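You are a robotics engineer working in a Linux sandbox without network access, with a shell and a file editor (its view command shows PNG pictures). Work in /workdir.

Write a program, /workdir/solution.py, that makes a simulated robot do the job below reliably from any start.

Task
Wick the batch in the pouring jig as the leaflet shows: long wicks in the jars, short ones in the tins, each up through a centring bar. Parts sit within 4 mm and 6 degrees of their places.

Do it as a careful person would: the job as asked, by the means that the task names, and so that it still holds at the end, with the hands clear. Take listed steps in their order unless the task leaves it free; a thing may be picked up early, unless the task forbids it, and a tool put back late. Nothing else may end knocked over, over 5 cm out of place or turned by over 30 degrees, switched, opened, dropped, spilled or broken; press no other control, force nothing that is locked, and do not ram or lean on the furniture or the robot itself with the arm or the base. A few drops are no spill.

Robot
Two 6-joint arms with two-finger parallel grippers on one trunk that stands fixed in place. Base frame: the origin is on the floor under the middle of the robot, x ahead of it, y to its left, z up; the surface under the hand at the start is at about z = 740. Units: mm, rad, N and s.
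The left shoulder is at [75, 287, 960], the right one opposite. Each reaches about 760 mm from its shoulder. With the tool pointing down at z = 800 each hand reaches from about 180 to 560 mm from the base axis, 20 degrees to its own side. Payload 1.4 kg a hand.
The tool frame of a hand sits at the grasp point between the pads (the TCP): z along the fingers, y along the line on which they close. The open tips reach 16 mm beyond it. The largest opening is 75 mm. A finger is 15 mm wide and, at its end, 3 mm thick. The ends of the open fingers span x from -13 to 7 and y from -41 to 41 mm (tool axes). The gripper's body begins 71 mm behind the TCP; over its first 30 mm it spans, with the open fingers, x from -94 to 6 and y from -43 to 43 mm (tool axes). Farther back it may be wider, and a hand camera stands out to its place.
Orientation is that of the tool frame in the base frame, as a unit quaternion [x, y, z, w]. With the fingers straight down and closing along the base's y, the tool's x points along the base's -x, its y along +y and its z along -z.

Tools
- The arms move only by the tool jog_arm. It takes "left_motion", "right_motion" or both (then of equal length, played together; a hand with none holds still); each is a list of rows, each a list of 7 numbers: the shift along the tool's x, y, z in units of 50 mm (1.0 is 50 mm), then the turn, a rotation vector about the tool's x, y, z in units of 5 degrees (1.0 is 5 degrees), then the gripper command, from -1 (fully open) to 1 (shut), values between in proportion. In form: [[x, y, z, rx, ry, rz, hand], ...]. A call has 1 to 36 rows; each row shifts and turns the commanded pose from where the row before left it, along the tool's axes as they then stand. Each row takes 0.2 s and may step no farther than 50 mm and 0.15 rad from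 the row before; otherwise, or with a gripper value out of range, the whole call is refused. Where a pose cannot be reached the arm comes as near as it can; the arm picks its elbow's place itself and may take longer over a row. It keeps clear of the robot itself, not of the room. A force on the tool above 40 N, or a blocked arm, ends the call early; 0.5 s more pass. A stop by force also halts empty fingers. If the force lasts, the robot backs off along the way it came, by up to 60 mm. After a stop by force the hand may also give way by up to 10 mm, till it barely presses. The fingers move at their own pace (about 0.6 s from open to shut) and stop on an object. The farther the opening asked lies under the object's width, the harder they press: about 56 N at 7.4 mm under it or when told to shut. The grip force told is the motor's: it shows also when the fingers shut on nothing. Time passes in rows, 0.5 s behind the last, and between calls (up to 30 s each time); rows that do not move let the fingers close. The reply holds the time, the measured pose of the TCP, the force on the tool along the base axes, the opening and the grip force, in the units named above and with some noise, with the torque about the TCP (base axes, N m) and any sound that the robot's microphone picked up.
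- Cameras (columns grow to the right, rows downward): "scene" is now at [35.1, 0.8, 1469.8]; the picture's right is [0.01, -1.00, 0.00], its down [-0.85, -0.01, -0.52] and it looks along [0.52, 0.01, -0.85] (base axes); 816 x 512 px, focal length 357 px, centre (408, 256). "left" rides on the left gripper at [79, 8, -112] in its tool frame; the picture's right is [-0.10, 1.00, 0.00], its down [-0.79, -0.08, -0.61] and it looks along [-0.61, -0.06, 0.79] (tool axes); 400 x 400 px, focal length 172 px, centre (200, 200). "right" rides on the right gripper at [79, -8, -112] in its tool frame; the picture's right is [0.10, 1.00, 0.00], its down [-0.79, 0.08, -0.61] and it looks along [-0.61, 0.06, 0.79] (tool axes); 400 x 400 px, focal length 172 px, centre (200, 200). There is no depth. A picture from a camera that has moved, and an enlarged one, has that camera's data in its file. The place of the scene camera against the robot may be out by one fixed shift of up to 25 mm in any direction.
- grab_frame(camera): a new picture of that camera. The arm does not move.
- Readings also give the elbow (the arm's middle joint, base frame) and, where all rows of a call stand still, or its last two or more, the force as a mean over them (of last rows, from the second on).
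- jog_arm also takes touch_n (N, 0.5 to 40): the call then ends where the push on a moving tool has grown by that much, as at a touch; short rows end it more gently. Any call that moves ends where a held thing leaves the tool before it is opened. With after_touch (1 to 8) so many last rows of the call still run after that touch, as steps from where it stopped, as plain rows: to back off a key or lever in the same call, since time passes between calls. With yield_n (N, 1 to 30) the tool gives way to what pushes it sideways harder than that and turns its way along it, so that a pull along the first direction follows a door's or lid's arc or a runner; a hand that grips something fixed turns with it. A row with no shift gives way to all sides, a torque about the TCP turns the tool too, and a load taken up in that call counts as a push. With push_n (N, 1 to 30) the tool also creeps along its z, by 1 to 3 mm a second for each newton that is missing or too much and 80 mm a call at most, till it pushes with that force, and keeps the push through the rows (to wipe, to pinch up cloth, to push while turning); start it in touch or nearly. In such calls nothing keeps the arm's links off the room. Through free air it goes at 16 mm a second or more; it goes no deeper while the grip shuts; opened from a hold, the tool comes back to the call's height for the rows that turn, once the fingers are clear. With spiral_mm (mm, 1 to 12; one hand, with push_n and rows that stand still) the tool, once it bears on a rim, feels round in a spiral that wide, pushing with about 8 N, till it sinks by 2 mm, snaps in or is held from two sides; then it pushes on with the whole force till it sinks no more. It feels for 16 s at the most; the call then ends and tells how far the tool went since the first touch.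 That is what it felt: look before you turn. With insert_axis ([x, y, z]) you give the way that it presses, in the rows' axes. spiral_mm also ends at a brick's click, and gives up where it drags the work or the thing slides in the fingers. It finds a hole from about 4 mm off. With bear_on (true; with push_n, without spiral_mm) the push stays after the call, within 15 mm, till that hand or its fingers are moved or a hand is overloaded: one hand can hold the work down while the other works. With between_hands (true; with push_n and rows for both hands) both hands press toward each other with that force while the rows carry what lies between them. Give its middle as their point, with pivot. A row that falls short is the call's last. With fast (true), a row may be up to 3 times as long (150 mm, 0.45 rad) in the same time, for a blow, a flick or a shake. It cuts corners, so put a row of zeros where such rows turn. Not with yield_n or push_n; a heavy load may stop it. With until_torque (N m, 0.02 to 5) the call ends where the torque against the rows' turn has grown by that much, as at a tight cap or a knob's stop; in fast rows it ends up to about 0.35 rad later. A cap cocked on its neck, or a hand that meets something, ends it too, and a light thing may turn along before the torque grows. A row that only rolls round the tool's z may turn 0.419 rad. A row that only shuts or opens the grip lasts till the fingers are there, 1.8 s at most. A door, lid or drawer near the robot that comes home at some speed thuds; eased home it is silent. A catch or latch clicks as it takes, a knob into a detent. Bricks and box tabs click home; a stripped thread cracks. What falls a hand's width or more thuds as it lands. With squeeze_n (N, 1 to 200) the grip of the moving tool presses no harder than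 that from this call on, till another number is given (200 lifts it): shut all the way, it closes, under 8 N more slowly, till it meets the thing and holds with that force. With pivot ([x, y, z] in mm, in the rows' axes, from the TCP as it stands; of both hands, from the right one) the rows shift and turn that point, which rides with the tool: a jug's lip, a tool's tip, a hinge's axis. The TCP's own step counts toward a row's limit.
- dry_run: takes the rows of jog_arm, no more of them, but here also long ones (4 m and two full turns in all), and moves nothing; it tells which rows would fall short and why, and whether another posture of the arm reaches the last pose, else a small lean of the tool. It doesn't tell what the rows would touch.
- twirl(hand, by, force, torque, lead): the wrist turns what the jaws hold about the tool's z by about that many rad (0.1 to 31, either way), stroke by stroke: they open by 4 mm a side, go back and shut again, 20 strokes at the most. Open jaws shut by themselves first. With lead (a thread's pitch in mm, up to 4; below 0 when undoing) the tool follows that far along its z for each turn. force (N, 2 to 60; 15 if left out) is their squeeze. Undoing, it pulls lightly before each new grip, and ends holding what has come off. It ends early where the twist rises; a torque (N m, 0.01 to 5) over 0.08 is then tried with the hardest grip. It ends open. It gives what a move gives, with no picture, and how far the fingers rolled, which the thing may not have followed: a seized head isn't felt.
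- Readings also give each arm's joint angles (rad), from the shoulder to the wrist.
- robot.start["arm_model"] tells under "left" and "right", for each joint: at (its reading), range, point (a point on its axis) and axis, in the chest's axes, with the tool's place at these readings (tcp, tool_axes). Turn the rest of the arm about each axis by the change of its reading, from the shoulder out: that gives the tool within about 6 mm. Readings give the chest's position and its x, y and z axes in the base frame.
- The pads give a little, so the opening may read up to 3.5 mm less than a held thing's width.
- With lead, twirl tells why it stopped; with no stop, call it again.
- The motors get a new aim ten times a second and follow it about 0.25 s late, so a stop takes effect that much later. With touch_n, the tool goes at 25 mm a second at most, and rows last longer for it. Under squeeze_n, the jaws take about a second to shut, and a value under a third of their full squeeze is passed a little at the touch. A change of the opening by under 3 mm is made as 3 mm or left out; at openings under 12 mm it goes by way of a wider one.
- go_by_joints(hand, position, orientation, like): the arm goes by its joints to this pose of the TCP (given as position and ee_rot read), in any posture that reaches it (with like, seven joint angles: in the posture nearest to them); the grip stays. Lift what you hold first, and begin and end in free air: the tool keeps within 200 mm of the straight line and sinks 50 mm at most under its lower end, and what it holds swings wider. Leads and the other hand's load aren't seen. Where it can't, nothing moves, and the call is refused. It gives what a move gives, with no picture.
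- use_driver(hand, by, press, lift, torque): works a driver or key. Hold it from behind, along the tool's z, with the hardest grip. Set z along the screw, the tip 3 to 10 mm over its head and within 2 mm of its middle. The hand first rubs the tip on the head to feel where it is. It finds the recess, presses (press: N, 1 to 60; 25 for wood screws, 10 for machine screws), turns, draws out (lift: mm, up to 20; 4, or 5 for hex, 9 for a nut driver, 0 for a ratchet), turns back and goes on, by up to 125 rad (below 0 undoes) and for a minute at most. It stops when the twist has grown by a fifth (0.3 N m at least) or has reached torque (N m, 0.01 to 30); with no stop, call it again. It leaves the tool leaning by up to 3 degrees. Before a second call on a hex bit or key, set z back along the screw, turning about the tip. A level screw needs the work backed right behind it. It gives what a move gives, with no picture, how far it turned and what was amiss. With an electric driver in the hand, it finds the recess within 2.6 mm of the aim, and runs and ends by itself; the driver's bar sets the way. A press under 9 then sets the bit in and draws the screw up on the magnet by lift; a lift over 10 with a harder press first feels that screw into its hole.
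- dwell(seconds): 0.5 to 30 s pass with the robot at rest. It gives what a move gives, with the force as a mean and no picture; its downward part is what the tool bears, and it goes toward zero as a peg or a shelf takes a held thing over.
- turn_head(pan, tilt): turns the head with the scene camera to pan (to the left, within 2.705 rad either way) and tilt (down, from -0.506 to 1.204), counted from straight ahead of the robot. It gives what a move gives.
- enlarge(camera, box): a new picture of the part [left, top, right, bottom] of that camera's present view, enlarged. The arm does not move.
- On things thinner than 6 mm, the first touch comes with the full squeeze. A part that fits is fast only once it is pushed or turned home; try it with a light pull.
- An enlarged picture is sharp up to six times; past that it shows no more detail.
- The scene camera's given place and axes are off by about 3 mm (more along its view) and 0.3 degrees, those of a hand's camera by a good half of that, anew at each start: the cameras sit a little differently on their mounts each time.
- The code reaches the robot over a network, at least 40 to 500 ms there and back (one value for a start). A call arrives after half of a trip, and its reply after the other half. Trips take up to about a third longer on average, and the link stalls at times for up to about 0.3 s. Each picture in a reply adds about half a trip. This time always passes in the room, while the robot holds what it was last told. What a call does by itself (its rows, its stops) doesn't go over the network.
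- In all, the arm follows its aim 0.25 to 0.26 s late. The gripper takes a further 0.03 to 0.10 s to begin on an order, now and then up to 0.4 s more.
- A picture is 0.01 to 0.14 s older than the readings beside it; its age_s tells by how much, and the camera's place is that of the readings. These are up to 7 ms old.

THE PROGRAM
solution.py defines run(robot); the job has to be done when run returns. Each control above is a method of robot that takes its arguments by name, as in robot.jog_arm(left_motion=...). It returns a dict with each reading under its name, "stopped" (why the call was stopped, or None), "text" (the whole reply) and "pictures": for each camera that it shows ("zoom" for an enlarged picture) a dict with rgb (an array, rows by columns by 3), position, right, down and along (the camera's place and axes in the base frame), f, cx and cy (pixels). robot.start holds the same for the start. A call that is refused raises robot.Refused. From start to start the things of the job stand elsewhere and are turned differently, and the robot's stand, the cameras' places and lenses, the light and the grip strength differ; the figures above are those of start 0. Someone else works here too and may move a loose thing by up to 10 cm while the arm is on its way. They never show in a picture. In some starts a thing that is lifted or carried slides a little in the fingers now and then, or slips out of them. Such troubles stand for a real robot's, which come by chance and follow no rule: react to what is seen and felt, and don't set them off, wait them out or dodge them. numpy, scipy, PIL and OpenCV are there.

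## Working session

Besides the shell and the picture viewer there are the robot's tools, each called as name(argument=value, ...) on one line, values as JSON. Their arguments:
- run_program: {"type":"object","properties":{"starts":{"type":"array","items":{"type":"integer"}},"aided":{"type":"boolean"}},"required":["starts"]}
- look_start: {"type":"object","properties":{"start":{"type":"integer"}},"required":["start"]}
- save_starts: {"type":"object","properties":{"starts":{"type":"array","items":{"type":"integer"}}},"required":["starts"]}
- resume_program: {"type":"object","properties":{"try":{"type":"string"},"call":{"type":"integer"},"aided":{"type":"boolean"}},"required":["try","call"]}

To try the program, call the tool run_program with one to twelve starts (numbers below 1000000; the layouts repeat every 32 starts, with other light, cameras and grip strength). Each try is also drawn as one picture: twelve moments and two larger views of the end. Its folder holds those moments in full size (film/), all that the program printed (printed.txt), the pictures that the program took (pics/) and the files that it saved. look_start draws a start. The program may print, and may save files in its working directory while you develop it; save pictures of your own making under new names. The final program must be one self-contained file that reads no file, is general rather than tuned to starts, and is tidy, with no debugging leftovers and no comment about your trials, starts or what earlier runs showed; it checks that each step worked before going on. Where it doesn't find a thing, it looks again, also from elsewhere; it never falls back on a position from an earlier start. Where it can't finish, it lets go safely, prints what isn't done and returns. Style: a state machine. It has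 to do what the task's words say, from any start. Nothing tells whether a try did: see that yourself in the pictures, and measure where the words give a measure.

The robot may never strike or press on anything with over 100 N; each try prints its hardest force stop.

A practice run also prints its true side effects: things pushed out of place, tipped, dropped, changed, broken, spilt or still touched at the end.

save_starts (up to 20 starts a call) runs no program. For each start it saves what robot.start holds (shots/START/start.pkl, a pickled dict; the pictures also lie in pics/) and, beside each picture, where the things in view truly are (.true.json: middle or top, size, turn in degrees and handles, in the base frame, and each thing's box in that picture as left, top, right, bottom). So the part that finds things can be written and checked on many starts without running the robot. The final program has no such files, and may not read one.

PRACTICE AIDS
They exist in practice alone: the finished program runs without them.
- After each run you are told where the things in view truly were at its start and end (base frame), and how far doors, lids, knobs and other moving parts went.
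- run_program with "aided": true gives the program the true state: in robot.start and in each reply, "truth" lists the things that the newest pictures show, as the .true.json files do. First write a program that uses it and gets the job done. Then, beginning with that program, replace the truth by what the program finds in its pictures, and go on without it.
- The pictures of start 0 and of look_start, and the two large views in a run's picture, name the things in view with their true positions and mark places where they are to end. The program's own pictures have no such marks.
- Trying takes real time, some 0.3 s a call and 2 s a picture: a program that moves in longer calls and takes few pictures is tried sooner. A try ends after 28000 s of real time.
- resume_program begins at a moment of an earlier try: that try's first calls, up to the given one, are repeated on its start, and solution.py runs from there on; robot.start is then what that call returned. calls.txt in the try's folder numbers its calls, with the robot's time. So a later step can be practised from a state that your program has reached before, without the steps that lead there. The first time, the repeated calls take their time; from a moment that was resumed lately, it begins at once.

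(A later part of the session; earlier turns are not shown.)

```bash
cd /workdir && sed -n 286,342p src/60_job.py; cat src/40_arm.py
```

```text
    def park(self, arm):
        if arm.aim is not None and not arm.parked:
            arm.travel(arm.pose_at(PARKED), HIGH, 45)
        if arm.aim is None or not arm.parked:
            arm.go_by_joints(PARKED)

    def bring(self, arm, goal):
        """Take one hand high over the goal, with the other out of its way."""
        for other in self.arms:
            if other is not arm:
                self.park(other)
        if not arm.travel(goal, HIGH, 45):
            return False
        arm.renew_aim()
        return True

    def bring_camera(self, point, short, merit):
        """Take that hand near the point whose camera can get the place of most merit."""
        looks = [(arm, pose) for arm in self.arms for pose in self.vantages(arm, point, short)]
        if not looks:
            return False
        merits = [-pose[2, 2] * merit(carry(pose, arm.mount[:3, 3])) for arm, pose in looks]
        self.arm, pose = looks[np.argmax(merits)]
        self.arm.set_opening(WIDEST)
        return self.bring(self.arm, pose)

    def grasp_now(self):
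        """The chosen grasp, on the part as it is now believed to stand."""
        azimuth = self.take.azimuth
        if self.part.kind == BAR:
            azimuth += wrap(heading(self.part.pose) - azimuth, np.pi / 2)
        return grasp_pose(self.part, azimuth, self.take.style)

    def gripping(self):
        wanted = width(self.part.kind, self.take.style.by_ends)
        return max(wanted - 4, 0.7) < self.arm.opening < wanted + 2.5

    def entry(self):
        """How high over its place the part is when it is about to enter it."""
        if self.pocket is None:
            return 0.0
        below = self.stack[-1] if self.stack else self.jig
        return below.top[2] - self.target.position[2] - LUG * (self.part.kind == BAR)

    def put_now(self, rise=0.0, at=None):
        """The tool's pose that has the part, as it sits in the hand, squarely over its place."""
        axes = grasp_pose(self.target, self.put.azimuth, self.put.style)[:3, :3]
        axes = swing(axes @ self.hold[:3, 2], self.target.pose[:3, 2]) @ axes
        if self.part.kind == BAR:
            axes = turn('z', wrap(heading(self.target.pose) - heading(axes @ self.hold[:3, :3]), np.pi)) @ axes
        place = self.target.position if at is None else np.r_[at[:2], self.target.position[2]]
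        return frame(place + rise * UP - axes @ self.hold[:3, 3], axes)

    def lower(self, rise, slack, pace, at=None):
        """Let the part down to this height over its place. False if it stays too high or is pushed aside."""
        goal = self.put_now(rise, at)
# --------------------------------------------------------------------------------------
# The arms
# --------------------------------------------------------------------------------------

STRAIGHT_ELBOW = np.arctan2(60, 245)
JOINT_LOW = np.array([-2.583, -1.536, STRAIGHT_ELBOW + 0.12, -1.536, 0.035, -2.059])
JOINT_HIGH = np.array([3.019, 2.059, 3.054, 1.536, 3.107, 2.059])
PARKED = np.array([-1.1, 0.0, 1.6, 1.4, np.pi / 2, 0.0])
DOWN = np.diag([-1.0, 1.0, -1.0])
WIDEST = 75.0
FRICTION_LAG = np.array([[-3, -13, -15, -10, -6, -7], [7, 13, 8, 10, 7, 9]]) / 1000

# The plate that carries the arms overhangs the table's near edge, and so bars the way down to what is under it.
PLATE_FACES = faces(grid([0, PLATE_EDGE + 3], [-450, 450], [788, PLATE_TOP + 2]))
PLATE = np.vstack([grid([PLATE_EDGE], np.arange(-452, 453, 8), np.arange(PLATE_TOP, TABLE, -20)),
                   grid(np.arange(0, PLATE_EDGE, 8), [-452, 452], [810, PLATE_TOP]),
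                   grid(np.arange(0, PLATE_EDGE, 16), np.arange(-448, 449, 16), [PLATE_TOP])])
SHOULDERS = (grid([60], [-300, 300], np.arange(PLATE_TOP, 1050, 15))[:, None] + 58 * compass(24)).reshape(-1, 3)


def tool_pose(side, joints):
    """Where the joint readings put the tool; side is 1 for the left arm and -1 for the right."""
    axes = turn('z', -side * joints[0])
    point = np.array([60, 300 * side, 960]) + 20 * axes[:, 0]
    for angle, link in ((joints[1], (0, 0, 264)), (joints[2] - np.pi / 2, (245, 0, 60)),
                        (joints[3] - np.pi / 2, (0, 0, -74))):
        axes = axes @ turn('y', angle)
        point = point + axes @ link
    axes = axes @ turn('x', side * (joints[4] - np.pi / 2)) @ turn('z', side * joints[5])
    return frame(point + axes @ (-44, 0, -166.3), axes @ DOWN)


def tool_joints(side, pose):
    """The joint readings for a tool pose; None where it is out of reach."""
    wrist = carry(pose, (-44, 0, -166.3)) - (60, 300 * side, 960)
    bearing = np.arctan2(wrist[1], wrist[0])
    axes = turn('z', -bearing) @ pose[:3, :3] @ DOWN
    pitch, cant = np.arctan2(axes[0, 2], axes[2, 2]), -np.arcsin(np.clip(axes[1, 2], -1, 1))
    roll = heading(turn('x', -cant) @ turn('y', -pitch) @ axes)
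    out, rise = np.hypot(*wrist[:2]) - 20 + 74 * np.sin(pitch), wrist[2] + 74 * np.cos(pitch)
    upper, fore = 264, np.hypot(245, 60)
    cosine = (out ** 2 + rise ** 2 - upper ** 2 - fore ** 2) / (2 * upper * fore)
    if abs(cosine) > 1:
        return None
    bend = np.arccos(cosine)
    shoulder = np.arctan2(out, rise) - np.arctan2(fore * np.sin(bend), upper + fore * np.cos(bend))
    elbow = bend + STRAIGHT_ELBOW
    return np.array([-side * bearing, shoulder, elbow, pitch + np.pi - shoulder - elbow,
                     np.pi / 2 + side * cant, side * roll])


def leeway(joints):
    """How far the posture is from a joint's stop or a stretched elbow."""
    if joints is None:
        return -1.0
    spare_reach = 516 * (1 - np.cos((joints[2] - STRAIGHT_ELBOW) / 2))
    return min((joints - JOINT_LOW).min(), (JOINT_HIGH - joints).min(), (spare_reach - 5) / 130)


def hand_axes(azimuth, tilt):
    """Fingers that close level and lean from straight down toward the azimuth."""
    return turn('z', azimuth) @ turn('y', -tilt) @ DOWN


@functools.lru_cache(None)
def gripper_corners(opening):
    """Convex pieces of the gripper in the tool frame: two tips, two fingers, body, wrist, beam, camera."""
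    def slab(z, back, thickness, side):
        return grid([back, 7.5], side * (opening / 2 + np.array([0, thickness])), [z])

    tip, finger = ((16, -5, 3), (-15, -32, 7)), ((-15, -32, 7), (-53, -96, 26), (-72, -96, 26))
    pieces = [np.vstack([slab(*section, side) for section in piece]) for piece in (tip, finger) for side in (-1, 1)]
    wide = max(50, opening / 2 + 30)
    camera = grid([-15, 15], [-24, 24], [-28, 1]) @ turn('y', np.radians(-37.7)).T + (79, 0, -113)
    beam = np.vstack([grid([-14], [-8, 8], [-133, -117]), grid([87], [-16, 16], [-130, -114])])
    return pieces + [grid([-96, 10], [-wide, wide], [-105, -71]), grid([-92, 0], [-45, 45], [-220, -105]), beam, camera]


@functools.lru_cache(None)
def gripper_faces(opening):
    return [faces(corners) for corners in gripper_corners(opening)]


class Arm:
    """One arm, with what its camera has shown of how far it is from its readings."""

    # Errors: six of the joints, a step of the tool, a shift of the base, and a passing rest.
    ERROR_SIZES = np.r_[np.radians([1.8] * 6), 2, 2, 2, np.radians([2] * 3), 3, 15, 4,
                        1.3, 1.3, 1.3, np.radians([0.45] * 3)]

    def __init__(self, robot, name, plate):
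        self.robot, self.name, self.side, self.plate = robot, name, 1 if name == 'left' else -1, plate
        self.errors, self.doubt = np.zeros(21), np.diag(self.ERROR_SIZES ** 2)
        self.lag, self.grip = FRICTION_LAG.copy(), -1.0
        self.read(robot.start)
        self.aim, self.looked_from = None, self.joints
        self.given_mount = inverse(tool_pose(self.side, self.joints)) @ View([robot.start['pictures'][name]]).pose
        self.mount, self.view, self.cast = self.given_mount, None, None

    def read(self, reply):
        coarse = np.delete(reply[self.name + '_joint angles'], 2)
        fine = tool_joints(self.side, frame(reply[self.name + '_position'], tool_pose(self.side, coarse)[:3, :3]))
        self.joints = coarse if fine is None else fine
        self.opening = reply[self.name + '_opening']

    def pose_at(self, joints, errors=None):
        errors = self.errors if errors is None else errors
        pose = tool_pose(self.side, joints + errors[:6]) @ nudge(frame(), errors[6:12])
        return nudge(shifted(pose, errors[12:15]), errors[15:])

    def joints_for(self, pose):
        pose = shifted(nudge(pose, -self.errors[15:]), -self.base)
        joints = tool_joints(self.side, pose @ inverse(nudge(frame(), self.errors[6:12])))
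        return None if joints is None else joints - self.errors[:6]

    def leeway(self, pose):
        return leeway(self.joints_for(pose))

    @property
    def pose(self):
        return self.pose_at(self.joints)

    @property
    def base(self):
        return self.errors[12:15]

    @property
    def parked(self):
        return np.abs(self.joints - PARKED).max() < 0.1

    def within_reach(self, pose):
        """The pose, drawn toward the shoulder as far as the arm needs."""
        inward = unit((np.array([60, 300 * self.side, 0]) - pose[:3, 3]) * [1, 1, 0])
        for distance in (*range(10), *range(10, 200, 4)):
            joints = self.joints_for(shifted(pose, distance * inward))
            if joints is not None and joints[2] > STRAIGHT_ELBOW + 0.2:
                return shifted(pose, distance * inward)
        return pose

    # Moving

    def go_by_joints(self, joints):
        pose = tool_pose(self.side, joints)
        self.read(self.robot.go_by_joints(hand=self.name, position=pose[:3, 3].tolist(),
                                          orientation=Rotation.from_matrix(pose[:3, :3]).as_quat().tolist(),
                                          like=np.insert(joints, 2, 0).tolist()))
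        self.aim = joints.copy()

    def renew_aim(self):
        """Give the joints' aim outright, since the sum of many rows can drift from it."""
        with contextlib.suppress(self.robot.Refused):
            self.go_by_joints(self.aim)

    def jog(self, aims, **options):
        """Lead the joints' aim through these postures. False if the robot stopped on the way."""
        aims = np.clip(aims, JOINT_LOW + 0.002, JOINT_HIGH - 0.002)
        rows, last = [], tool_pose(self.side, self.joints if self.aim is None else self.aim)
        for aim in aims:
            goal = tool_pose(self.side, aim)
            step = step_between(last, goal)
            count = int(max(np.linalg.norm(step[:3]) / 48, np.linalg.norm(step[3:]) / 0.145)) + 1
            for _ in range(count):
                local = step.reshape(2, 3) @ last[:3, :3] / count
                rows.append([*(local[0] / 50).tolist(), *(local[1] / np.radians(5)).tolist(), self.grip])
                last = nudge(last, step / count)
        for first in range(0, len(rows), 36):
            reply = self.robot.jog_arm(**{self.name + '_motion': rows[first:first + 36]}, **options)
            self.read(reply)
            if reply['stopped']:
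                self.aim = self.joints.copy()
                return False
        self.aim = aims[-1]
        return True

    def follow(self, poses, learn=True):
        """Pass through these poses, leading each joint by what its friction holds it back."""
        aim = np.clip(self.aim, *(self.joints + self.lag + [[-0.02], [0.02]]))
        anchor, aims, way, run = self.joints, [], np.zeros(6, int), np.zeros(6)
        for pose in poses:
            joints = self.joints_for(self.within_reach(pose))
            if joints is None:
                return False
            moving, rising = np.abs(joints - anchor) > 0.002, (joints > anchor).astype(int)
            run = np.where(moving, np.abs(joints - anchor) + run * (rising == way), run)
            way, anchor = np.where(moving, rising, way), np.where(moving, joints, anchor)
            aim = np.where(run > 0, joints + self.lag[way, range(6)], aim)
            aims.append(aim)
        if not self.jog(aims + [aim]):
            return False
        if learn:
            surprise = np.clip(self.aim - self.joints - self.lag[way, range(6)], -0.008, 0.008)
            self.lag[way, range(6)] += 0.25 * surprise * (run > 0.02)
        return True

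    def glide(self, goal, pace=12.0, learn=True):
        """Go straight to the goal, easing in, at about so many mm a row."""
        start = self.pose
        step = step_between(start, goal)
        count = int(1.5 * max(np.linalg.norm(step[:3]), 250 * np.linalg.norm(step[3:])) / pace) + 2
        return self.follow([nudge(start, share * step) for share in eased(count)], learn)

    def miss(self, goal, point):
        return carry(goal, point) - carry(self.pose, point)

    def settle(self, goal, point, across, along=1.5):
        """Bring a point of the tool to where the goal has it, by feedback on the readings.

        The joints wander a little with each move, so less is asked from one attempt to the next.
        False if the point stays clearly farther off, or is so far off that something must hold the hand back.
        """
        reachable = self.within_reach(goal)
        for attempt in range(12):
            if np.linalg.norm(self.miss(reachable, point)) > (18 if attempt else 30):
                return False
            if attempt % 4 == 0 and np.linalg.norm(step_between(self.pose, goal)[3:]) > np.radians(1.2):
                self.glide(goal)
            here, miss = carry(self.pose, point), self.miss(reachable, point)
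            if np.hypot(*miss[:2]) < max(across, 0.3 + 0.15 * attempt) and abs(miss[2]) < max(along, 0.3 * attempt):
                break
            slopes = [carry(self.pose_at(self.joints + 1e-4 * axis), point) - here for axis in np.eye(6)[:3]]
            need = np.r_[np.linalg.solve(np.transpose(slopes) / 1e-4, miss), 0, 0, 0]
            need /= max(np.abs(need).max() / 0.05, 1)
            sign = np.where(need > 0, 1, -1)
            lag = sign * self.lag[(sign + 1) // 2, range(6)]
            wound = np.clip(sign * (self.aim - self.joints), lag - 0.002, lag + 0.02)
            aim = np.where(np.abs(need) > 0.0012, self.joints + need + sign * wound, self.aim)
            if not self.jog([(self.aim + aim) / 2, aim, aim]):
                return False
        miss = self.miss(goal, point)
        return np.hypot(*miss[:2]) < across + 2 and abs(miss[2]) < along + 3

    def route(self, goal, height, pace):
        """Poses no lower than this height, from over the hand to over the goal."""
        tops = [raised(pose, height) for pose in (self.pose, goal)]
        start, end = (self.joints_for(self.within_reach(pose)) for pose in tops)
        if start is None or end is None:
            return []
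        shares = np.linspace(0, 1, int(np.abs((end - start) * [560, 400, 400, 250, 250, 200]).max() / pace) + 2)
        poses = [self.pose_at(start + share * (end - start)) for share in shares]
        heights = tops[0][2, 3] + shares * (tops[1][2, 3] - tops[0][2, 3])
        return [shifted(pose, (z - pose[2, 3]) * UP) for pose, z in zip(poses, heights)]

    def travel(self, goal, height, pace):
        """Go up to this height and across, to stop over the goal."""
        start, level = self.pose, self.route(goal, height, pace)
        rise = max(height - start[2, 3], 0)
        climb = [shifted(start, share * rise * UP) for share in eased(int(1.5 * rise / pace) + 1)]
        return bool(level) and self.follow(climb + level, learn=False)

    def set_opening(self, opening):
        """Give the opening for the moves to come."""
        self.grip = float(np.clip(1 - 2 * opening / WIDEST, -1, 1))

    def work_fingers(self, opening, squeeze=25.0):
        self.set_opening(opening)
        return self.jog([self.aim] * 2, squeeze_n=squeeze)

    # Looking

    def look(self, points):
        """A view from the hand, enlarged round these points."""
        picture = self.robot.grab_frame(camera=self.name)['pictures'][self.name]
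        view = View([picture])
        joints = tool_joints(self.side, view.pose @ inverse(self.given_mount))
        self.joints = self.joints if joints is None else joints
        kept = np.exp(-np.linalg.norm(self.joints - self.looked_from) / 0.7)
        fade = np.r_[np.ones(15), np.full(6, kept)]
        self.errors, self.looked_from = fade * self.errors, self.joints
        self.doubt = np.outer(fade, fade) * self.doubt + np.diag((1 - fade ** 2) * self.ERROR_SIZES ** 2)
        view.pose = self.pose @ self.mount
        pixels, size = view.project(np.asarray(points)), picture['rgb'].shape[0]
        half = np.clip(np.ptp(pixels, axis=0).max() / 2 + 14, size / 7, size / 3)
        middle = np.clip((pixels.min(0) + pixels.max(0)) / 2, half, size - half)
        zoom = self.robot.enlarge(camera=self.name, box=np.r_[middle - half, middle + half].tolist())
        self.view = View([picture, zoom['pictures']['zoom']])
        self.mount_view()
        self.cast = colour_cast(self.view) if self.cast is None else self.cast
        self.view.tone -= self.cast
        return self.view

    def mount_view(self):
        """Put the last view where the camera is believed to be, behind the gripper and the plate."""
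        self.view.pose, self.view.screens = self.pose @ self.mount, []
        self.view.screen(frame(self.plate), PLATE_FACES)
        for planes in gripper_faces(round(self.opening))[:5]:
            self.view.screen(self.pose, planes - [0, 0, 0, 1.2])

    def centre_camera(self, view):
        """Find from the open fingers how the camera really sits on the gripper."""
        view.screens = []
        fingers, shifts = Thing(FINGERS, self.pose), np.arange(-5, 5.1, 1)
        catch(view, fingers, [], grid(shifts, shifts, shifts, [0], [0], [0]), blur=1.0)
        fit(view, {fingers: spread(5, 5, 5, 0, 0, 0)}, reaches=(2, 1.5, 1.2))
        if match(view, fingers)[0] > 0.7:
            self.mount = inverse(fingers.pose) @ view.pose
        self.mount_view()

    def locate(self, view, landmarks, unsure=None, screens=()):
        """Learn from a view of the landmarks where the hand is; unsure things move to fit it."""
        start, unsure = self.pose, unsure or {}
        slopes = np.transpose([step_between(start, self.pose_at(self.joints, self.errors + 1e-3 * change))
                               for change in np.diag(self.ERROR_SIZES)]) / (1e-3 * self.ERROR_SIZES)
        doubt = slopes @ self.doubt @ slopes.T + spread(0.2, 0.2, 0.2, 0.08, 0.08, 0.08)
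        fixed = {Thing(thing.kind, thing.pose): on_table(thing, 0 if thing.kind == JIG else 0.8)
                 for thing in landmarks if thing not in unsure and np.linalg.norm(thing.position - view.eye) < 520}
        everything = [*fixed, *unsure, *screens]
        marks = np.vstack([edges(view, thing, everything) for thing in fixed] + [np.zeros((0, 10))])
        if len(marks) > 60:
            count = 2500 if np.trace(doubt[:3, :3]) > 100 else 400
            step = hunt([(view, marks[::len(marks) // 300 + 1])], start[:3, 3], 2 * doubt, count)
            view.pose = start @ inverse(nudge(start, step)) @ view.pose
        for thing in unsure:
            catch(view, thing, everything, level_steps(thing, 9))
        first = step_between(start, view.pose @ inverse(self.mount))
        step, left = fit(view, {**fixed, **unsure}, everything, doubt, start[:3, 3], first)
        shares = np.array([match(view, thing, everything) for thing in [*fixed, *unsure]] + [(0, 1)])
        if np.average(shares[:, 0], weights=shares[:, 1]) < 0.55:
            view.pose = start @ self.mount
            return False
        gain = self.doubt @ slopes.T @ np.linalg.inv(doubt)
        self.errors = self.errors + gain @ step
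        self.doubt = self.doubt - gain @ (doubt - left) @ gain.T
        self.errors[15:] += step_between(self.pose, view.pose @ inverse(self.mount))
        return True


def eased(count):
    """Shares of a way, from after its start to its end, slow at both."""
    return (1 - np.cos(np.pi * np.arange(1, count + 1) / count)) / 2
```

```bash
cd /workdir && cat src/30_find.py
```

```text
# --------------------------------------------------------------------------------------
# Finding things anywhere on the table
# --------------------------------------------------------------------------------------

AREA_LOW, AREA_HIGH = np.array([120.0, -680.0]), np.array([900.0, 680.0])
CLOTH_TONE = np.array([4.56, 4.81, 5.02])


def warmth(tone):
    return tone[..., 0] - tone[..., 2]


def colour_cast(view):
    """How far the camera's colours are off, judged by the blue cloth on the table."""
    points = grid(np.arange(250, 650, 5), np.arange(-450, 450, 5), [TABLE])
    tone = view.sample(view.project(points[view.shows(points)]))
    by_warmth = tone[np.argsort(warmth(tone))]
    return np.median(by_warmth[len(tone) // 20:len(tone) // 3], 0) - CLOTH_TONE


def is_yellow(tone):
    return (tone @ [0.5, 0.5, -1.0] > 0.44) & (tone[..., 0] - tone[..., 1] < 0.29)


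def is_amber(tone):
    return (warmth(tone) > 0.25) & (tone[..., 0] - tone[..., 1] < 0.6)


def is_table(tone):
    return warmth(tone) < -0.25


def plan_view(view, height, mm, yaw=0.0):
    """The view as from straight above, true to scale at this height over the table."""
    axes = view.pose[:3, :3]
    plane = turn('z', yaw) @ np.c_[[0, mm, 0], [mm, 0, 0], np.r_[AREA_LOW, TABLE + height]] - np.outer(view.eye, UP)
    lens = np.array([[view.f, 0, view.centre[0] - 0.5], [0, view.f, view.centre[1] - 0.5], [0, 0, 1]])
    size = tuple(((AREA_HIGH - AREA_LOW) / mm).astype(int)[::-1])
    return cv2.warpPerspective(view.tone, lens @ axes.T @ plane, size, flags=cv2.INTER_LINEAR | cv2.WARP_INVERSE_MAP)


def kernel_grid(reach, mm):
    steps = np.arange(-int(reach / mm), int(reach / mm) + 1) * mm
    return np.meshgrid(steps, steps, indexing='ij')


def peaks(response, least, apart):
    """The separate peaks, as (row, column), the highest first."""
    top = cv2.dilate(response, np.ones((apart, apart), np.uint8))
    cells = np.argwhere((response == top) & (response > least))
    return cells[np.argsort(-response[tuple(cells.T)])]


def oblongs(mask, half, yaws, mm, least):
    """Places and turns at which an oblong of this size fills the mask."""
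    x, y = kernel_grid(np.hypot(*half) + 10, mm)
    best, turns = np.zeros(mask.shape, np.float32), np.zeros(mask.shape)
    for yaw in yaws:
        c, s = np.cos(yaw), np.sin(yaw)
        outside = np.maximum(np.abs(c * x + s * y) - half[0], np.abs(c * y - s * x) - half[1])
        inner, border = outside < 0, (outside > 3) & (outside < 9)
        response = cv2.filter2D(mask.astype(np.float32), -1, inner / inner.sum() - 0.5 * border / border.sum())
        turns[response > best] = yaw
        best = np.maximum(best, response)
    return [(AREA_LOW + cell * mm, turns[tuple(cell)]) for cell in peaks(best, least, int(24 / mm))]


def circles(view, height, radius, most):
    """Places of level circles at this height over the table."""
    flat = cv2.GaussianBlur(plan_view(view, height, 1.0), (0, 0), 0.8)
    gx, gy = cv2.Sobel(flat, -1, 0, 1) / 8, cv2.Sobel(flat, -1, 1, 0) / 8
    xx, yy, xy = (gx * gx).sum(2), (gy * gy).sum(2), (gx * gy).sum(2)
    size = np.sqrt(xx + yy) + 1e-6
    weight = 1 / (size * (size + 0.03))
    x, y = kernel_grid(radius + 3, 1.0)
    band = np.exp(-0.5 * (np.hypot(x, y) - radius) ** 2)
    double = 2 * np.arctan2(y, x)
    response = (cv2.filter2D(weight * (xx - yy), -1, band * np.cos(double) / band.sum())
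                + cv2.filter2D(weight * 2 * xy, -1, band * np.sin(double) / band.sum()))
    places = AREA_LOW + peaks(response, 0.12, 9)
    return places[view.sharp(np.insert(places, 2, TABLE + height, axis=1))][:most]


def wick_places(view):
    """The clearest circles of a wick's foot, and then those fainter ones that have a stem over them."""
    places = circles(view, 1.0, DISC_RADIUS, 1500)
    stems = [line(foot + 14 * UP, foot + 66 * UP, 8, np.cross(UP, unit(view.eye - foot)), RIDGE)
             for foot in np.insert(places[70:], 2, TABLE, axis=1)]
    if not stems:
        return places
    strength = np.median(Probe(view, np.vstack(stems)).seek(2.0)[1].reshape(-1, 8), 1)
    return np.vstack([places[:70], places[70:][np.argsort(-strength)[:50]]])


def guess_jig(view):
    """Roughly where the jig is, by its wood and its shape; None if nothing is like it."""
    flat = plan_view(view, HEIGHT[JIG], 3.0)
    wood = (warmth(flat) > 0.2) & ~is_yellow(flat)
    for xy, yaw in oblongs(wood, HALF[JIG], np.radians(np.arange(-90, 90, 2)), 3.0, 0.4):
        return standing(JIG, xy, yaw)
    return None


def find_jig(view):
    """The jig in a head view. Its known size also sets the view's camera right."""
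    jig, given = guess_jig(view), view.pose
    if jig is None:
        return None
    rises = np.arange(-30, 31, 3)[:, None] * unit(jig.top - view.eye)
    catch(view, jig, [], np.vstack([level_steps(jig, 9) + np.r_[rise, 0, 0, 0] for rise in rises]), blur=2.0)
    view.pose = shifted(given, (TABLE - jig.position[2]) * UP)
    jig.pose[2, 3] = TABLE
    fit(view, {jig: on_table(jig, 20)}, doubt=spread(0, 0, 10, 0.25, 0.25, 0.25), reaches=(5, 3, 2, 1.5, 1.2, 1.2))
    return jig if match(view, jig)[0] > 0.5 else None


def plate_shift(view, fix):
    """How far ahead of its true place a head view, set right by this fix, has the edge of the robot's plate."""
    shifts = np.arange(-36.0, 37.0)
    points = carry(inverse(fix), grid(PLATE_EDGE + shifts, np.arange(-400, 401, 8), [PLATE_TOP]))
    profile = np.median(view.sample(view.project(points)).reshape(len(shifts), -1, 3), 1)
    change = np.linalg.norm(profile[4:] - profile[:-4], axis=1)
    first = np.argmax(change > 0.4 * change.max())
    return shifts[2 + first + change[first:first + 6].argmax()]


def footprint(thing):
    """What the thing covers of the table: the pose and half sizes of an oblong, and a margin round it."""
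    if thing.toppled:
        return frame(thing.middle, turn('z', thing.bearing)), (HEIGHT[thing.kind] / 2, GIRTH[thing.kind]), 0.0
    return thing.pose, HALF.get(thing.kind, (0, 0)), FOOT.get(thing.kind, 0.0)


def footprint_gap(one, other):
    """Roughly how far apart two things stand (below 0 where they would overlap)."""
    (pose, half, margin), (other_pose, other_half, other_margin) = footprint(one), footprint(other)
    points = grid(*(np.linspace(-size, size, int(size / 3) + 1) for size in half), [0])
    beyond = np.abs(carry(inverse(other_pose) @ pose, points)[:, :2]) - other_half
    return (np.hypot(*np.maximum(beyond, 0).T) + np.minimum(beyond.max(1), 0)).min() - margin - other_margin


def has_room(thing, others, least=-3):
    """Whether the thing can be where it is. A vessel on its side may bulge over a low neighbour."""
    def bulge(one):
        return 9 * (one.toppled and one.kind in VESSELS)

    return all(footprint_gap(thing, other) + max(bulge(thing), bulge(other)) > least for other in others)


def stem_share(view, wick, others, low, high, slack=1.0):
    """The share of the stem between these heights that the view shows; None if it is hidden."""
    across = np.cross(UP, unit(view.eye - wick.position))
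    marks = line(carry(wick.pose, low * UP), carry(wick.pose, high * UP), 16, across, RIDGE)
    marks = marks[view.shows(marks[:, :3], [other for other in others if other is not wick])]
    if len(marks) < 5:
        return None
    offset, strength = Probe(view, marks).seek(slack + 1.5)
    return float(np.mean((np.abs(offset) < slack) & (strength > FAINT)))


def stem_end(view, wick, others):
    """How far beyond its believed tip the wick's stem is seen to end; None if no end shows."""
    top, across = HEIGHT[wick.kind], np.cross(UP, unit(view.eye - wick.position))
    marks = line(carry(wick.pose, (top - 24) * UP), carry(wick.pose, (top + 24) * UP), 96, across, RIDGE)
    offset, strength = Probe(view, marks).seek(1.5)
    stem = strength * (np.abs(offset) < 1.0)
    shown = view.shows(marks[:, :3], [other for other in others if other is not wick])
    stem = np.where(shown, stem / (stem + 0.1), np.nan)
    runs = np.lib.stride_tricks.sliding_window_view(stem, 12).mean(1)
    drops = np.nan_to_num(runs[:-12] - runs[12:])
    end = drops.argmax() + 12
    rounding = STEM_RADIUS * (1 / np.linalg.norm(np.cross(unit(wick.top - view.eye), wick.pose[:3, 2])) - 1)
    return end / 2 - 24 - rounding if drops.max() > 0.35 and np.nanmean(stem[end:]) < 0.25 else None


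def find_tip(view, wick, others):
    """Where the view has the tip of a wick that stands in a vessel; None if it doesn't show."""
    seen = Thing(wick.kind, wick.pose)
    refit(view, seen, others, spread(1.2, 1.2, 0, 1, 1, 0), spread(1.5, 1.5, 0, 4, 4, 0))
    beyond = stem_end(view, seen, others)
    if beyond is None or abs(beyond) > 8:
        return None
    ray = carry(seen.pose, (HEIGHT[seen.kind] + beyond) * UP) - view.eye
    return view.eye + ray * (seen.top[2] - view.eye[2]) / ray[2]


def tones(view, thing, others, points):
    """The colours at those of these points of the thing that are in view."""
    points = carry(thing.pose, points)
    return view.sample(view.project(points[view.shows(points, [o for o in others if o is not thing])]))


def face_points(kind):
    """Points on a bar's top, in a vessel's mouth or on a wick's foot."""
    if kind == BAR:
        return grid(np.linspace(-30, 30, 10), [-5, 5], [HEIGHT[BAR]])
    if kind in VESSELS:
        return np.vstack([compass(12) * radius for radius in (8, 19)]) + HEIGHT[kind] * UP
    return compass(12) * 6.5 + UP


def face_tones(view, thing, others):
    """The colours of the thing's face, or of the flank of a vessel that lies on its side."""
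    if not thing.toppled:
        return tones(view, thing, others, face_points(thing.kind))
    flank = compass(12 * (thing.kind in VESSELS)) * 10 + HEIGHT[thing.kind] / 2 * UP
    return tones(view, thing, others, flank)


def right_colour(view, thing, others):
    """Whether the thing is amber, yellow or bare metal, as its kind asks. A bar's colour has to show."""
    tone = face_tones(view, thing, others)
    right = (is_yellow(tone) if thing.kind == BAR else is_amber(tone) if thing.kind == JAR else
             np.abs(warmth(tone)) < 0.35)
    return thing.kind != BAR if len(right) < 4 else right.mean() > (0.4 if thing.kind == JAR else 0.6)


def gone(view, thing, others):
    """Whether bare table shows where the thing should be."""
    tone = face_tones(view, thing, others)
    return len(tone) >= 8 and is_table(tone).mean() > 0.6


def on_table_top(view, thing, others):
    """Whether the cloth's colour shows round the thing's foot, or round a jar's the bare grey beside the cloth."""
    radius = {BAR: 24, JAR: 36, TIN: 36}.get(thing.kind, 17)
    points = carry(inverse(thing.pose), np.r_[thing.middle[:2], TABLE] + compass(24) * radius)
    tone = tones(view, thing, others, points)
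    bare = is_table(tone) | (thing.kind == JAR) & (np.ptp(tone, axis=1) < 0.2)
    return len(tone) > 0 and bare.mean() > (0.5 if thing.kind in WICKS else 0.25)


def sighting(view, thing, others):
    """How sure (0 to 1) the view makes it that the thing is there; None if it is hidden."""
    share, count = match(view, thing, others)
    if count < (40 if thing.kind in VESSELS else 20):
        return None
    if thing.kind in WICKS:
        stem = stem_share(view, thing, others, 14, HEIGHT[thing.kind] - 4)
        if stem is None and thing.toppled:
            return None
        share = min(share, 1.0 if stem is None else stem)
    return 0.0 if gone(view, thing, others) else share


def sighted(view, thing, others):
    return (sighting(view, thing, others) or 0.0) > (0.7 if thing.kind in WICKS else 0.55)


def pin_down(views, part, others, reach, count):
    """Fit a part to several views at once, within about so many mm and degrees. Gives the share of its edges found."""
    for size in (reach, 1.2):
        sights = [(view, edges(view, part, others)[::1 if part.kind in WICKS else 3]) for view in views]
        covariance = spread(size, size, size / 3, size, size, size * (part.kind not in WICKS))
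        part.pose = nudge(part.pose, hunt(sights, part.position, covariance, count))
    return np.mean([match(view, part, others)[0] for view in views])


def borne_out(views, part, others):
    """Whether two views or more, and all but one, show the part. Of a wick in a vessel the stem counts."""
    shares = [stem_share(view, part, others, 12, HEIGHT[part.kind] - 3) if part.kind in WICKS else
              sighting(view, part, others) for view in views]
    return sum((share or 0.0) > 0.6 for share in shares) >= max(len(views) - 1, 2)


def find_askew(views, seat, others):
    """The part that is meant for this seat, however it leans there; None if the views don't show it."""
    leans = np.radians(range(18, 109, 18) if seat.kind in VESSELS else (12, 24))
    fits = []
    for spin in np.vstack([np.zeros(3), *(angle * compass(10) for angle in leans)]):
        part = Thing(seat.kind, nudge(seat.pose, np.r_[0, 0, 0, spin]))
        if part.kind in VESSELS:
            part.pose = shifted(part.pose, (seat.middle - part.middle) * [1, 1, 0] + 4 * UP)
        if part.kind != BAR:
            part.pose = shifted(part.pose, FOOT[part.kind] * np.sin(lean(part.pose)) * UP)
        fits.append((pin_down(views, part, others, 10 if part.kind in VESSELS else 5, 1000), part))
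    part = max(fits, key=lambda entry: entry[0])[1]
    pin_down(views, part, others, 2, 3000)
    return part if borne_out(views, part, others) else None


def foot_shows(view, wick, others):
    """Whether the view has the outline of the wick's foot, without which its place and length are guesses."""
    marks = ring(1.3 * UP, DISC_RADIUS, 32, carry(inverse(wick.pose), view.eye), (-0.95, 2))
    return agreement(view, in_view(view, wick, marks, others)) > 0.75


def tell_lengths(view, found, known):
    """The found parts with their wicks told apart: by the stem, else by what is still missing."""
    told, unclear = [], []
    for thing in found:
        tall = stem_share(view, thing, known + found, 74, 94) if thing.kind in WICKS else 0.0
        (unclear if tall is None or 0.35 < tall < 0.65 else told).append(thing)
        thing.kind = LONG_WICK if tall and tall > 0.5 else thing.kind
    wanted = [kind for kind in WICKS if sum(thing.kind == kind for thing in known + told) < COUNT[kind]]
    return told + [Thing(wanted[0], thing.pose) for thing in unclear if len(wanted) == 1]


def find_parts(view, known):
    """The parts that stand on the table in this view, apart from the known things."""
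    bars = oblongs(is_yellow(plan_view(view, 13, 1.5)), HALF[BAR], np.radians(np.arange(0, 180, 7.5)), 1.5, 0.25)
    rounds = [[standing(JAR, xy) for xy in circles(view, HEIGHT[JAR], VESSEL_RADIUS - 1, 20)]
              + [standing(TIN, xy) for xy in circles(view, HEIGHT[TIN], VESSEL_RADIUS - 0.5, 20)],
              [standing(BAR, xy, yaw) for xy, yaw in bars[:16]],
              [standing(SHORT_WICK, xy) for xy in wick_places(view)]]
    found = []
    for guesses in rounds:
        rated = []
        for thing in guesses:
            others = known + found
            if (view.sharp(thing.top[None])[0] and has_room(thing, others, -8)
                    and on_table_top(view, thing, others) and right_colour(view, thing, others)):
                catch(view, thing, others, level_steps(thing, 6 if thing.kind == BAR else 3))
                fit(view, {thing: on_table(thing, 4)}, others, reaches=(2, 1.5))
                rated.append((sighting(view, thing, others) or 0.0, thing))
        for _, thing in sorted(rated, key=lambda entry: -entry[0]):
            others = known + found
            if (has_room(thing, others) and sighted(view, thing, others) and right_colour(view, thing, others)
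                    and (thing.kind not in WICKS or foot_shows(view, thing, others))):
                found.append(thing)
    return tell_lengths(view, found, known)


def find_toppled(view, kind, known, clutter):
    """The likeliest vessel or wick of this kind that lies on its side, as a list of one or none."""
    mm, pace = (2.0, 10) if kind in VESSELS else (1.0, 3)
    flat = plan_view(view, (FOOT[kind] + GIRTH[kind]) / 2, mm)
    places = oblongs(is_amber(flat) if kind == JAR else ~is_table(flat), (HEIGHT[kind] / 2, GIRTH[kind]),
                     np.radians(np.arange(0, 180, pace)), mm, 0.6)
    guesses = (lying(kind, xy, yaw + flip) for xy, yaw in places for flip in (0, np.pi)
               if np.hypot(*(clutter[:, :2] - xy).T).min(initial=np.inf) > 15)
    possible = (thing for thing in guesses if view.sharp(thing.middle[None])[0] and has_room(thing, known, -8))
    found = []
    for thing in itertools.islice(possible, 16):
        for size in (8, 3):
            refit(view, thing, known, on_table(thing, size))
        if (sighted(view, thing, known) and right_colour(view, thing, known)
                and (kind in VESSELS or on_table_top(view, thing, known))):
            found.append(thing)
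    return sorted(found, key=lambda thing: -sighting(view, thing, known))[:1]


def find_mouth(view, vessel, others):
    """Turn a lying vessel the right way round, by whether the view from along it shows its mouth or its foot."""
    ways = [lying(vessel.kind, vessel.middle, vessel.bearing + flip) for flip in (0, np.pi)]
    away, toward = sorted(ways, key=lambda way: way.pose[:3, 2] @ (view.eye - way.middle))
    others = [other for other in others if other is not vessel]
    if vessel.kind == JAR:
        hollow = agreement(view, in_view(view, toward, jar_lip(), others)) > 0.5
    else:
        tone = tones(view, toward, others, face_points(TIN))
        hollow = is_table(tone).sum() < len(tone) / 2
    vessel.pose = (toward if hollow else away).pose


def surroundings(view, things, yaw):
    """Points on what else stands about, such as leaflets and other kits, and on the table, turned by yaw."""
    mm = 4.0
    flat = plan_view(view, 0, mm, yaw)
    index = grid(*map(np.arange, flat.shape[:2]))
    cells = np.insert(AREA_LOW + mm * index, 2, TABLE, axis=1) @ turn('z', yaw).T
    covered = np.any([thing.hides(view.eye, cells, hollow=False) for thing in things], 0)
    shown = (view.shows(cells) & ~covered).reshape(flat.shape[:2])
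    table = is_table(flat) & shown
    colourful = (cv2.erode(np.uint8(shown), np.ones((5, 5))) > 0) & ~table & (np.ptp(flat, axis=2) > 0.12)
    colourful = cv2.morphologyEx(np.uint8(colourful & (flat.max(2) > 4.2)), cv2.MORPH_OPEN, np.ones((3, 3)))
    pale = np.uint8(shown & (flat.min(2) > np.median(flat[table][:, 2]) + 0.05))
    points, far_edge = [], np.flatnonzero(shown.any(1))[-1] - 3
    for contour in cv2.findContours(pale, cv2.RETR_EXTERNAL, cv2.CHAIN_APPROX_SIMPLE)[0]:
        sheet = cv2.fillConvexPoly(np.zeros_like(pale), cv2.convexHull(contour), 1)
        if cv2.contourArea(contour) * mm ** 2 > 80 ** 2 and sheet[far_edge:].any():
            colourful[sheet > 0] = 0
            columns = np.flatnonzero(sheet[:far_edge].any(0) & (table.sum(0) > 25))[::2]
            rows = sheet.argmax(0)[columns]
            foot = cells.reshape(flat.shape)[rows, columns][~table[rows + 2, columns]]
            points += [foot + height * turn('z', yaw) @ [0.55, 0, 1] for height in range(0, 200, 12)]
    marked = cells[(colourful.ravel() > 0) & (index % 2 == 0).all(1)]
    rays = (view.eye - marked) / (view.eye[2] - TABLE)
    points += [marked + height * rays for height in (10, 28, 46)]
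    cloth = cv2.erode(cv2.morphologyEx(np.uint8(table), cv2.MORPH_CLOSE, np.ones((35, 35))), np.ones((21, 21)))
    return np.vstack(points), cells[(cloth.ravel() > 0) & (index % 4 == 0).all(1)]
```

```bash
cd /workdir && cat t88.py; cat dev.py; cat ed.py; cat t81.py
```

```text
# all examine views of lying jars: lip agreement for the true way round
from dev import *
import re
out=[]
for d in sorted(glob.glob('runs/02[3-9]_*')+glob.glob('runs/03*')):
    if not os.path.exists(d+'/log.txt'): continue
    s=open(d+'/log.txt').read()
    if 'TOPPLED jar' not in s: continue
    rec=record(d[5:]); seen=[]
    for n,w,b in rec[2]:
        if w!='examine' or isinstance(b,str): continue
        job,R,_=snapshot(rec,n,'examine')
        P=[p for p in job.loose if p.toppled and p not in job.astray]
        if len(P)!=1 or P[0].kind!=JAR: continue
        p=P[0]
        if sum(np.linalg.norm(p.middle-m)<5 for m in seen)>1: continue
        seen.append(p.middle)
        k=R.n
        try:
            while rec[1][k][0]!='grab_frame': k+=1
        except IndexError: continue
        if rec[1][k][1]['camera']=='scene': continue
        arm=next(a for a in job.arms if a.name==rec[1][k][1]['camera']); arm.read(next(l[2] for l in rec[1][:k][::-1] if l[0] in('jog_arm','go_by_joints') and not isinstance(l[2],str))); R.n=k
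        v=arm.look(carry(p.pose,skin(JAR))); arm.locate(v,job.things,{p:on_table(p,3)})
        others=[t for t in job.things if t is not p]
        ways=[lying(JAR,p.middle,p.bearing+f) for f in (0,np.pi)]
        away,toward=sorted(ways,key=lambda w:w.pose[:3,2]@(v.eye-w.middle))
        a=agreement(v,in_view(v,toward,jar_lip(),others)); facing=unit(v.eye-p.middle)@toward.pose[:3,2]
        out.append((d[5:],k+2,a,facing,v,toward,away,others))
        print(len(out)-1,d[5:],k+2,'lip %.2f facing %.2f'%(a,facing),'match %.2f %.2f'%(match(v,toward,others)[0],match(v,away,others)[0]),flush=True)
ims=[label(crop(o[4],[o[5]],o[5],48,200,False),'%d %.2f f%.2f'%(k,o[2],o[3])) for k,o in enumerate(out)]
save('v/m.png',ims,8)
from core import *
import json,glob,pickle,time,sys,os
from PIL import Image
np.set_printoptions(precision=2,suppress=True,linewidth=200)
NAME={'amber jar':JAR,'low tin':TIN,'long wick':LONG_WICK,'short wick':SHORT_WICK,'centring bar':BAR}
def loadpic(f):
    f=f[:-4] if f.endswith('.png') else f
    p=json.load(open(f+'.json'))
    for k in ('position','right','down','along'): p[k]=np.array(p[k])
    p['rgb']=np.array(Image.open(f+'.png').convert('RGB')); return p
def rgb(v): return np.clip(np.exp(v.tone)-12,0,255).astype(np.uint8)
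def overlay(v,things,scale=1,im=None,col=(0,255,0)):
    if im is None: im=cv2.resize(rgb(v),None,fx=scale,fy=scale,interpolation=cv2.INTER_CUBIC)
    for t in things:
        for u in v.project(edges(v,t,things)[:,:3])*scale: cv2.circle(im,(int(u[0]),int(u[1])),1,col,-1)
    return im
def crop(v,things,t,half=60,size=400,marks=True):
    c=(t.position+t.top)/2;u=v.project(c);h=half*v.f/v.depth(c);s=size/(2*h)
    A=np.array([[s,0,-s*(u[0]-h-.5)-.5],[0,s,-s*(u[1]-h-.5)-.5]]);im=cv2.warpAffine(rgb(v),A,(size,size),flags=cv2.INTER_CUBIC)
    if marks:
        for th in things:
            for w in (v.project(edges(v,th,things)[:,:3])-u+h)*s:
                if 0<=w[0]<size and 0<=w[1]<size: im[int(w[1]),int(w[0])]=(0,255,0) if th is t else (255,0,255);im[max(int(w[1])-1,0),int(w[0])]=im[int(w[1]),int(w[0])]
    return im
def label(im,s): cv2.putText(im,str(s),(3,14),cv2.FONT_HERSHEY_SIMPLEX,.45,(255,255,255),1);return im
def save(f,ims,cols):
    h=max(i.shape[0] for i in ims);w=max(i.shape[1] for i in ims);cols=min(cols,len(ims))
    W=np.zeros((h*((len(ims)+cols-1)//cols),w*cols,3),np.uint8)
    for k,i in enumerate(ims): W[k//cols*h:k//cols*h+i.shape[0],k%cols*w:k%cols*w+i.shape[1]]=i
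    Image.fromarray(W).save(f)
def truth007(s):
    T={}
    for L in json.load(open(f'runs/007_start{s}/truth.json')):
        for t in L or []: T[(t['name'],tuple(t['centre']))]=t
    return [standing(NAME[t['name']],t['centre'],np.radians(t['yaw'])) for t in T.values() if t['name'] in NAME]
def head007(s): return View([loadpic(f) for f in sorted(glob.glob(f'runs/007_start{s}/pics/*_zoom.png'))])

import io, core as _core
class Refused(Exception): pass
class Replay:
    replay=True; Refused=Refused
    def __init__(s,rec,n=0): s.start,s.log,s.n=rec[0],rec[1],n
    def __getattr__(s,name):
        def call(**kw):
            nm,k,r=s.log[s.n]; assert nm==name,(s.n,nm,name); s.n+=1
            if isinstance(r,str): raise Refused(r)
            return reply(r)
        return call
def reply(r):
    d=dict(r); d['pictures']={k:{a:(cv2.imdecode(b,1) if a=='rgb' else b) for a,b in p.items()} for k,p in r['pictures'].items()}; return d
def record(run): return pickle.load(open(f'runs/{run}/rec.pkl','rb'))
def snapshot(rec,n,what=None):
    """the job as it was on entering the first snapshot at or after call n"""
    n,w,b=next(s for s in rec[2] if s[0]>=n and (what is None or s[1]==what)); R=Replay(rec,n)
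    class U(pickle.Unpickler):
        def persistent_load(s,p): return R if p=='robot' else None if p=='view' else rec[3][p[1]] if p[0]=='big' else getattr(_core,p[1])
    job=U(io.BytesIO(b)).load(); return job,R,w
def pic(rec,n,scale=1):
    """picture of call number n (1-based)"""
    while isinstance(rec[1][n-1][2],str) or not rec[1][n-1][2]['pictures']: n-=1
    im=next(iter(reply(rec[1][n-1][2])['pictures'].values()))['rgb']
    return label(cv2.resize(im,None,fx=scale,fy=scale,interpolation=cv2.INTER_CUBIC),n)
def truth(rec,n):
    return next(r['truth'] for _,_,r in rec[1][:n][::-1] if not isinstance(r,str) and r.get('truth'))
def head(rec,n):
    """(job, head view) of the first survey at or after call n"""
    job,R,_=snapshot(rec,n,'survey'); k=R.n
    while not (rec[1][k][0]=='enlarge' and rec[1][k][1]['camera']=='scene'): k+=1
    v=View([reply(l[2])['pictures']['zoom'] for l in rec[1][k:k+6]]); v.pose=job.head_fix@v.pose
    v.screen(frame(job.plate),PLATE_FACES); v.tone-=colour_cast(v); return job,v
def hand(rec,n):
    """(job, hand view) of the search state at or after call n, located"""
    job,R,_=snapshot(rec,n,'search'); k=R.n
    while rec[1][k][0]!='grab_frame': k+=1
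    arm=next(a for a in job.arms if a.name==rec[1][k][1]['camera']); arm.read(next(l[2] for l in rec[1][:k][::-1] if l[0] in('jog_arm','go_by_joints'))); R.n=k
    v=arm.look(job.jig.position[None]); arm.locate(v,job.things); return job,v
_snapshot=snapshot
def snapshot(rec,n,what=None):
    job,R,w=_snapshot(rec,n,what)
    if 'arm' not in job.__dict__: job.arm=job.take.arm if job.take else None; job.searches=0; job.unreviewed=list(range(5))
    return job,R,w
_snapshot2=snapshot
def snapshot(rec,n,what=None):
    job,R,w=_snapshot2(rec,n,what)
    if 'plate' not in job.__dict__:
        job.plate=np.zeros(3)
        try: job.plate[0]=_snapshot(rec,0,'calibrate')[0].arms[0].base[0]
        except StopIteration: pass
        for a in job.arms: a.plate=job.plate
    return job,R,w
_snapshot3=snapshot
def snapshot(rec,n,what=None):
    job,R,w=_snapshot3(rec,n,what)
    if 'suspect' not in job.__dict__: job.suspect=[]; job.reviewed=False
    return job,R,w
V='src/20_vision.py'; G='src/10_geometry.py'; F='src/30_find.py'; A='src/40_arm.py'; P='src/50_plan.py'; J='src/60_job.py'; H='harness.py'
def sub(f,a,b,n=1):
    s=open(f).read(); assert s.count(a)>=1,(f,a); open(f,'w').write(s.replace(a,b) if n==0 else s.replace(a,b,n))
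def between(f,a,b,new):
    """replace from the start of a up to (not including) b"""
    s=open(f).read(); i=s.index(a); j=s.index(b,i+1) if b else len(s); open(f,'w').write(s[:i]+new+s[j:])
# end pictures of a batch, from the last head tiles
from dev import *
ims=[]
for run in sorted(glob.glob(sys.argv[1])):
    fs=sorted(glob.glob(run+'/pics/*_zoom.json'),key=lambda f:int(os.path.basename(f).split('_')[0]))
    hs=[f[:-5] for f in fs if json.load(open(f))['position'][2]>1400][-6:]
    v=View([loadpic(f) for f in hs]); v.tone-=colour_cast(v)
    flat=plan_view(v,70,2.0); y=np.argwhere(cv2.morphologyEx(np.uint8(is_yellow(flat)),cv2.MORPH_OPEN,np.ones((5,5)))>0)*2+AREA_LOW
    y=y[(y[:,0]>300)&(y[:,0]<640)&(y[:,1]>-300)&(y[:,1]<440)]
    c=np.r_[np.median(y,0),800]; u=v.project(c); s=1.75/(v.f/v.depth(c))
    ims.append(label(cv2.warpAffine(rgb(v),np.array([[s,0,400-s*u[0]],[0,s,110-s*u[1]]]),(800,220),flags=cv2.INTER_CUBIC),run[5:]))
save('v/m.png',ims,2)
```

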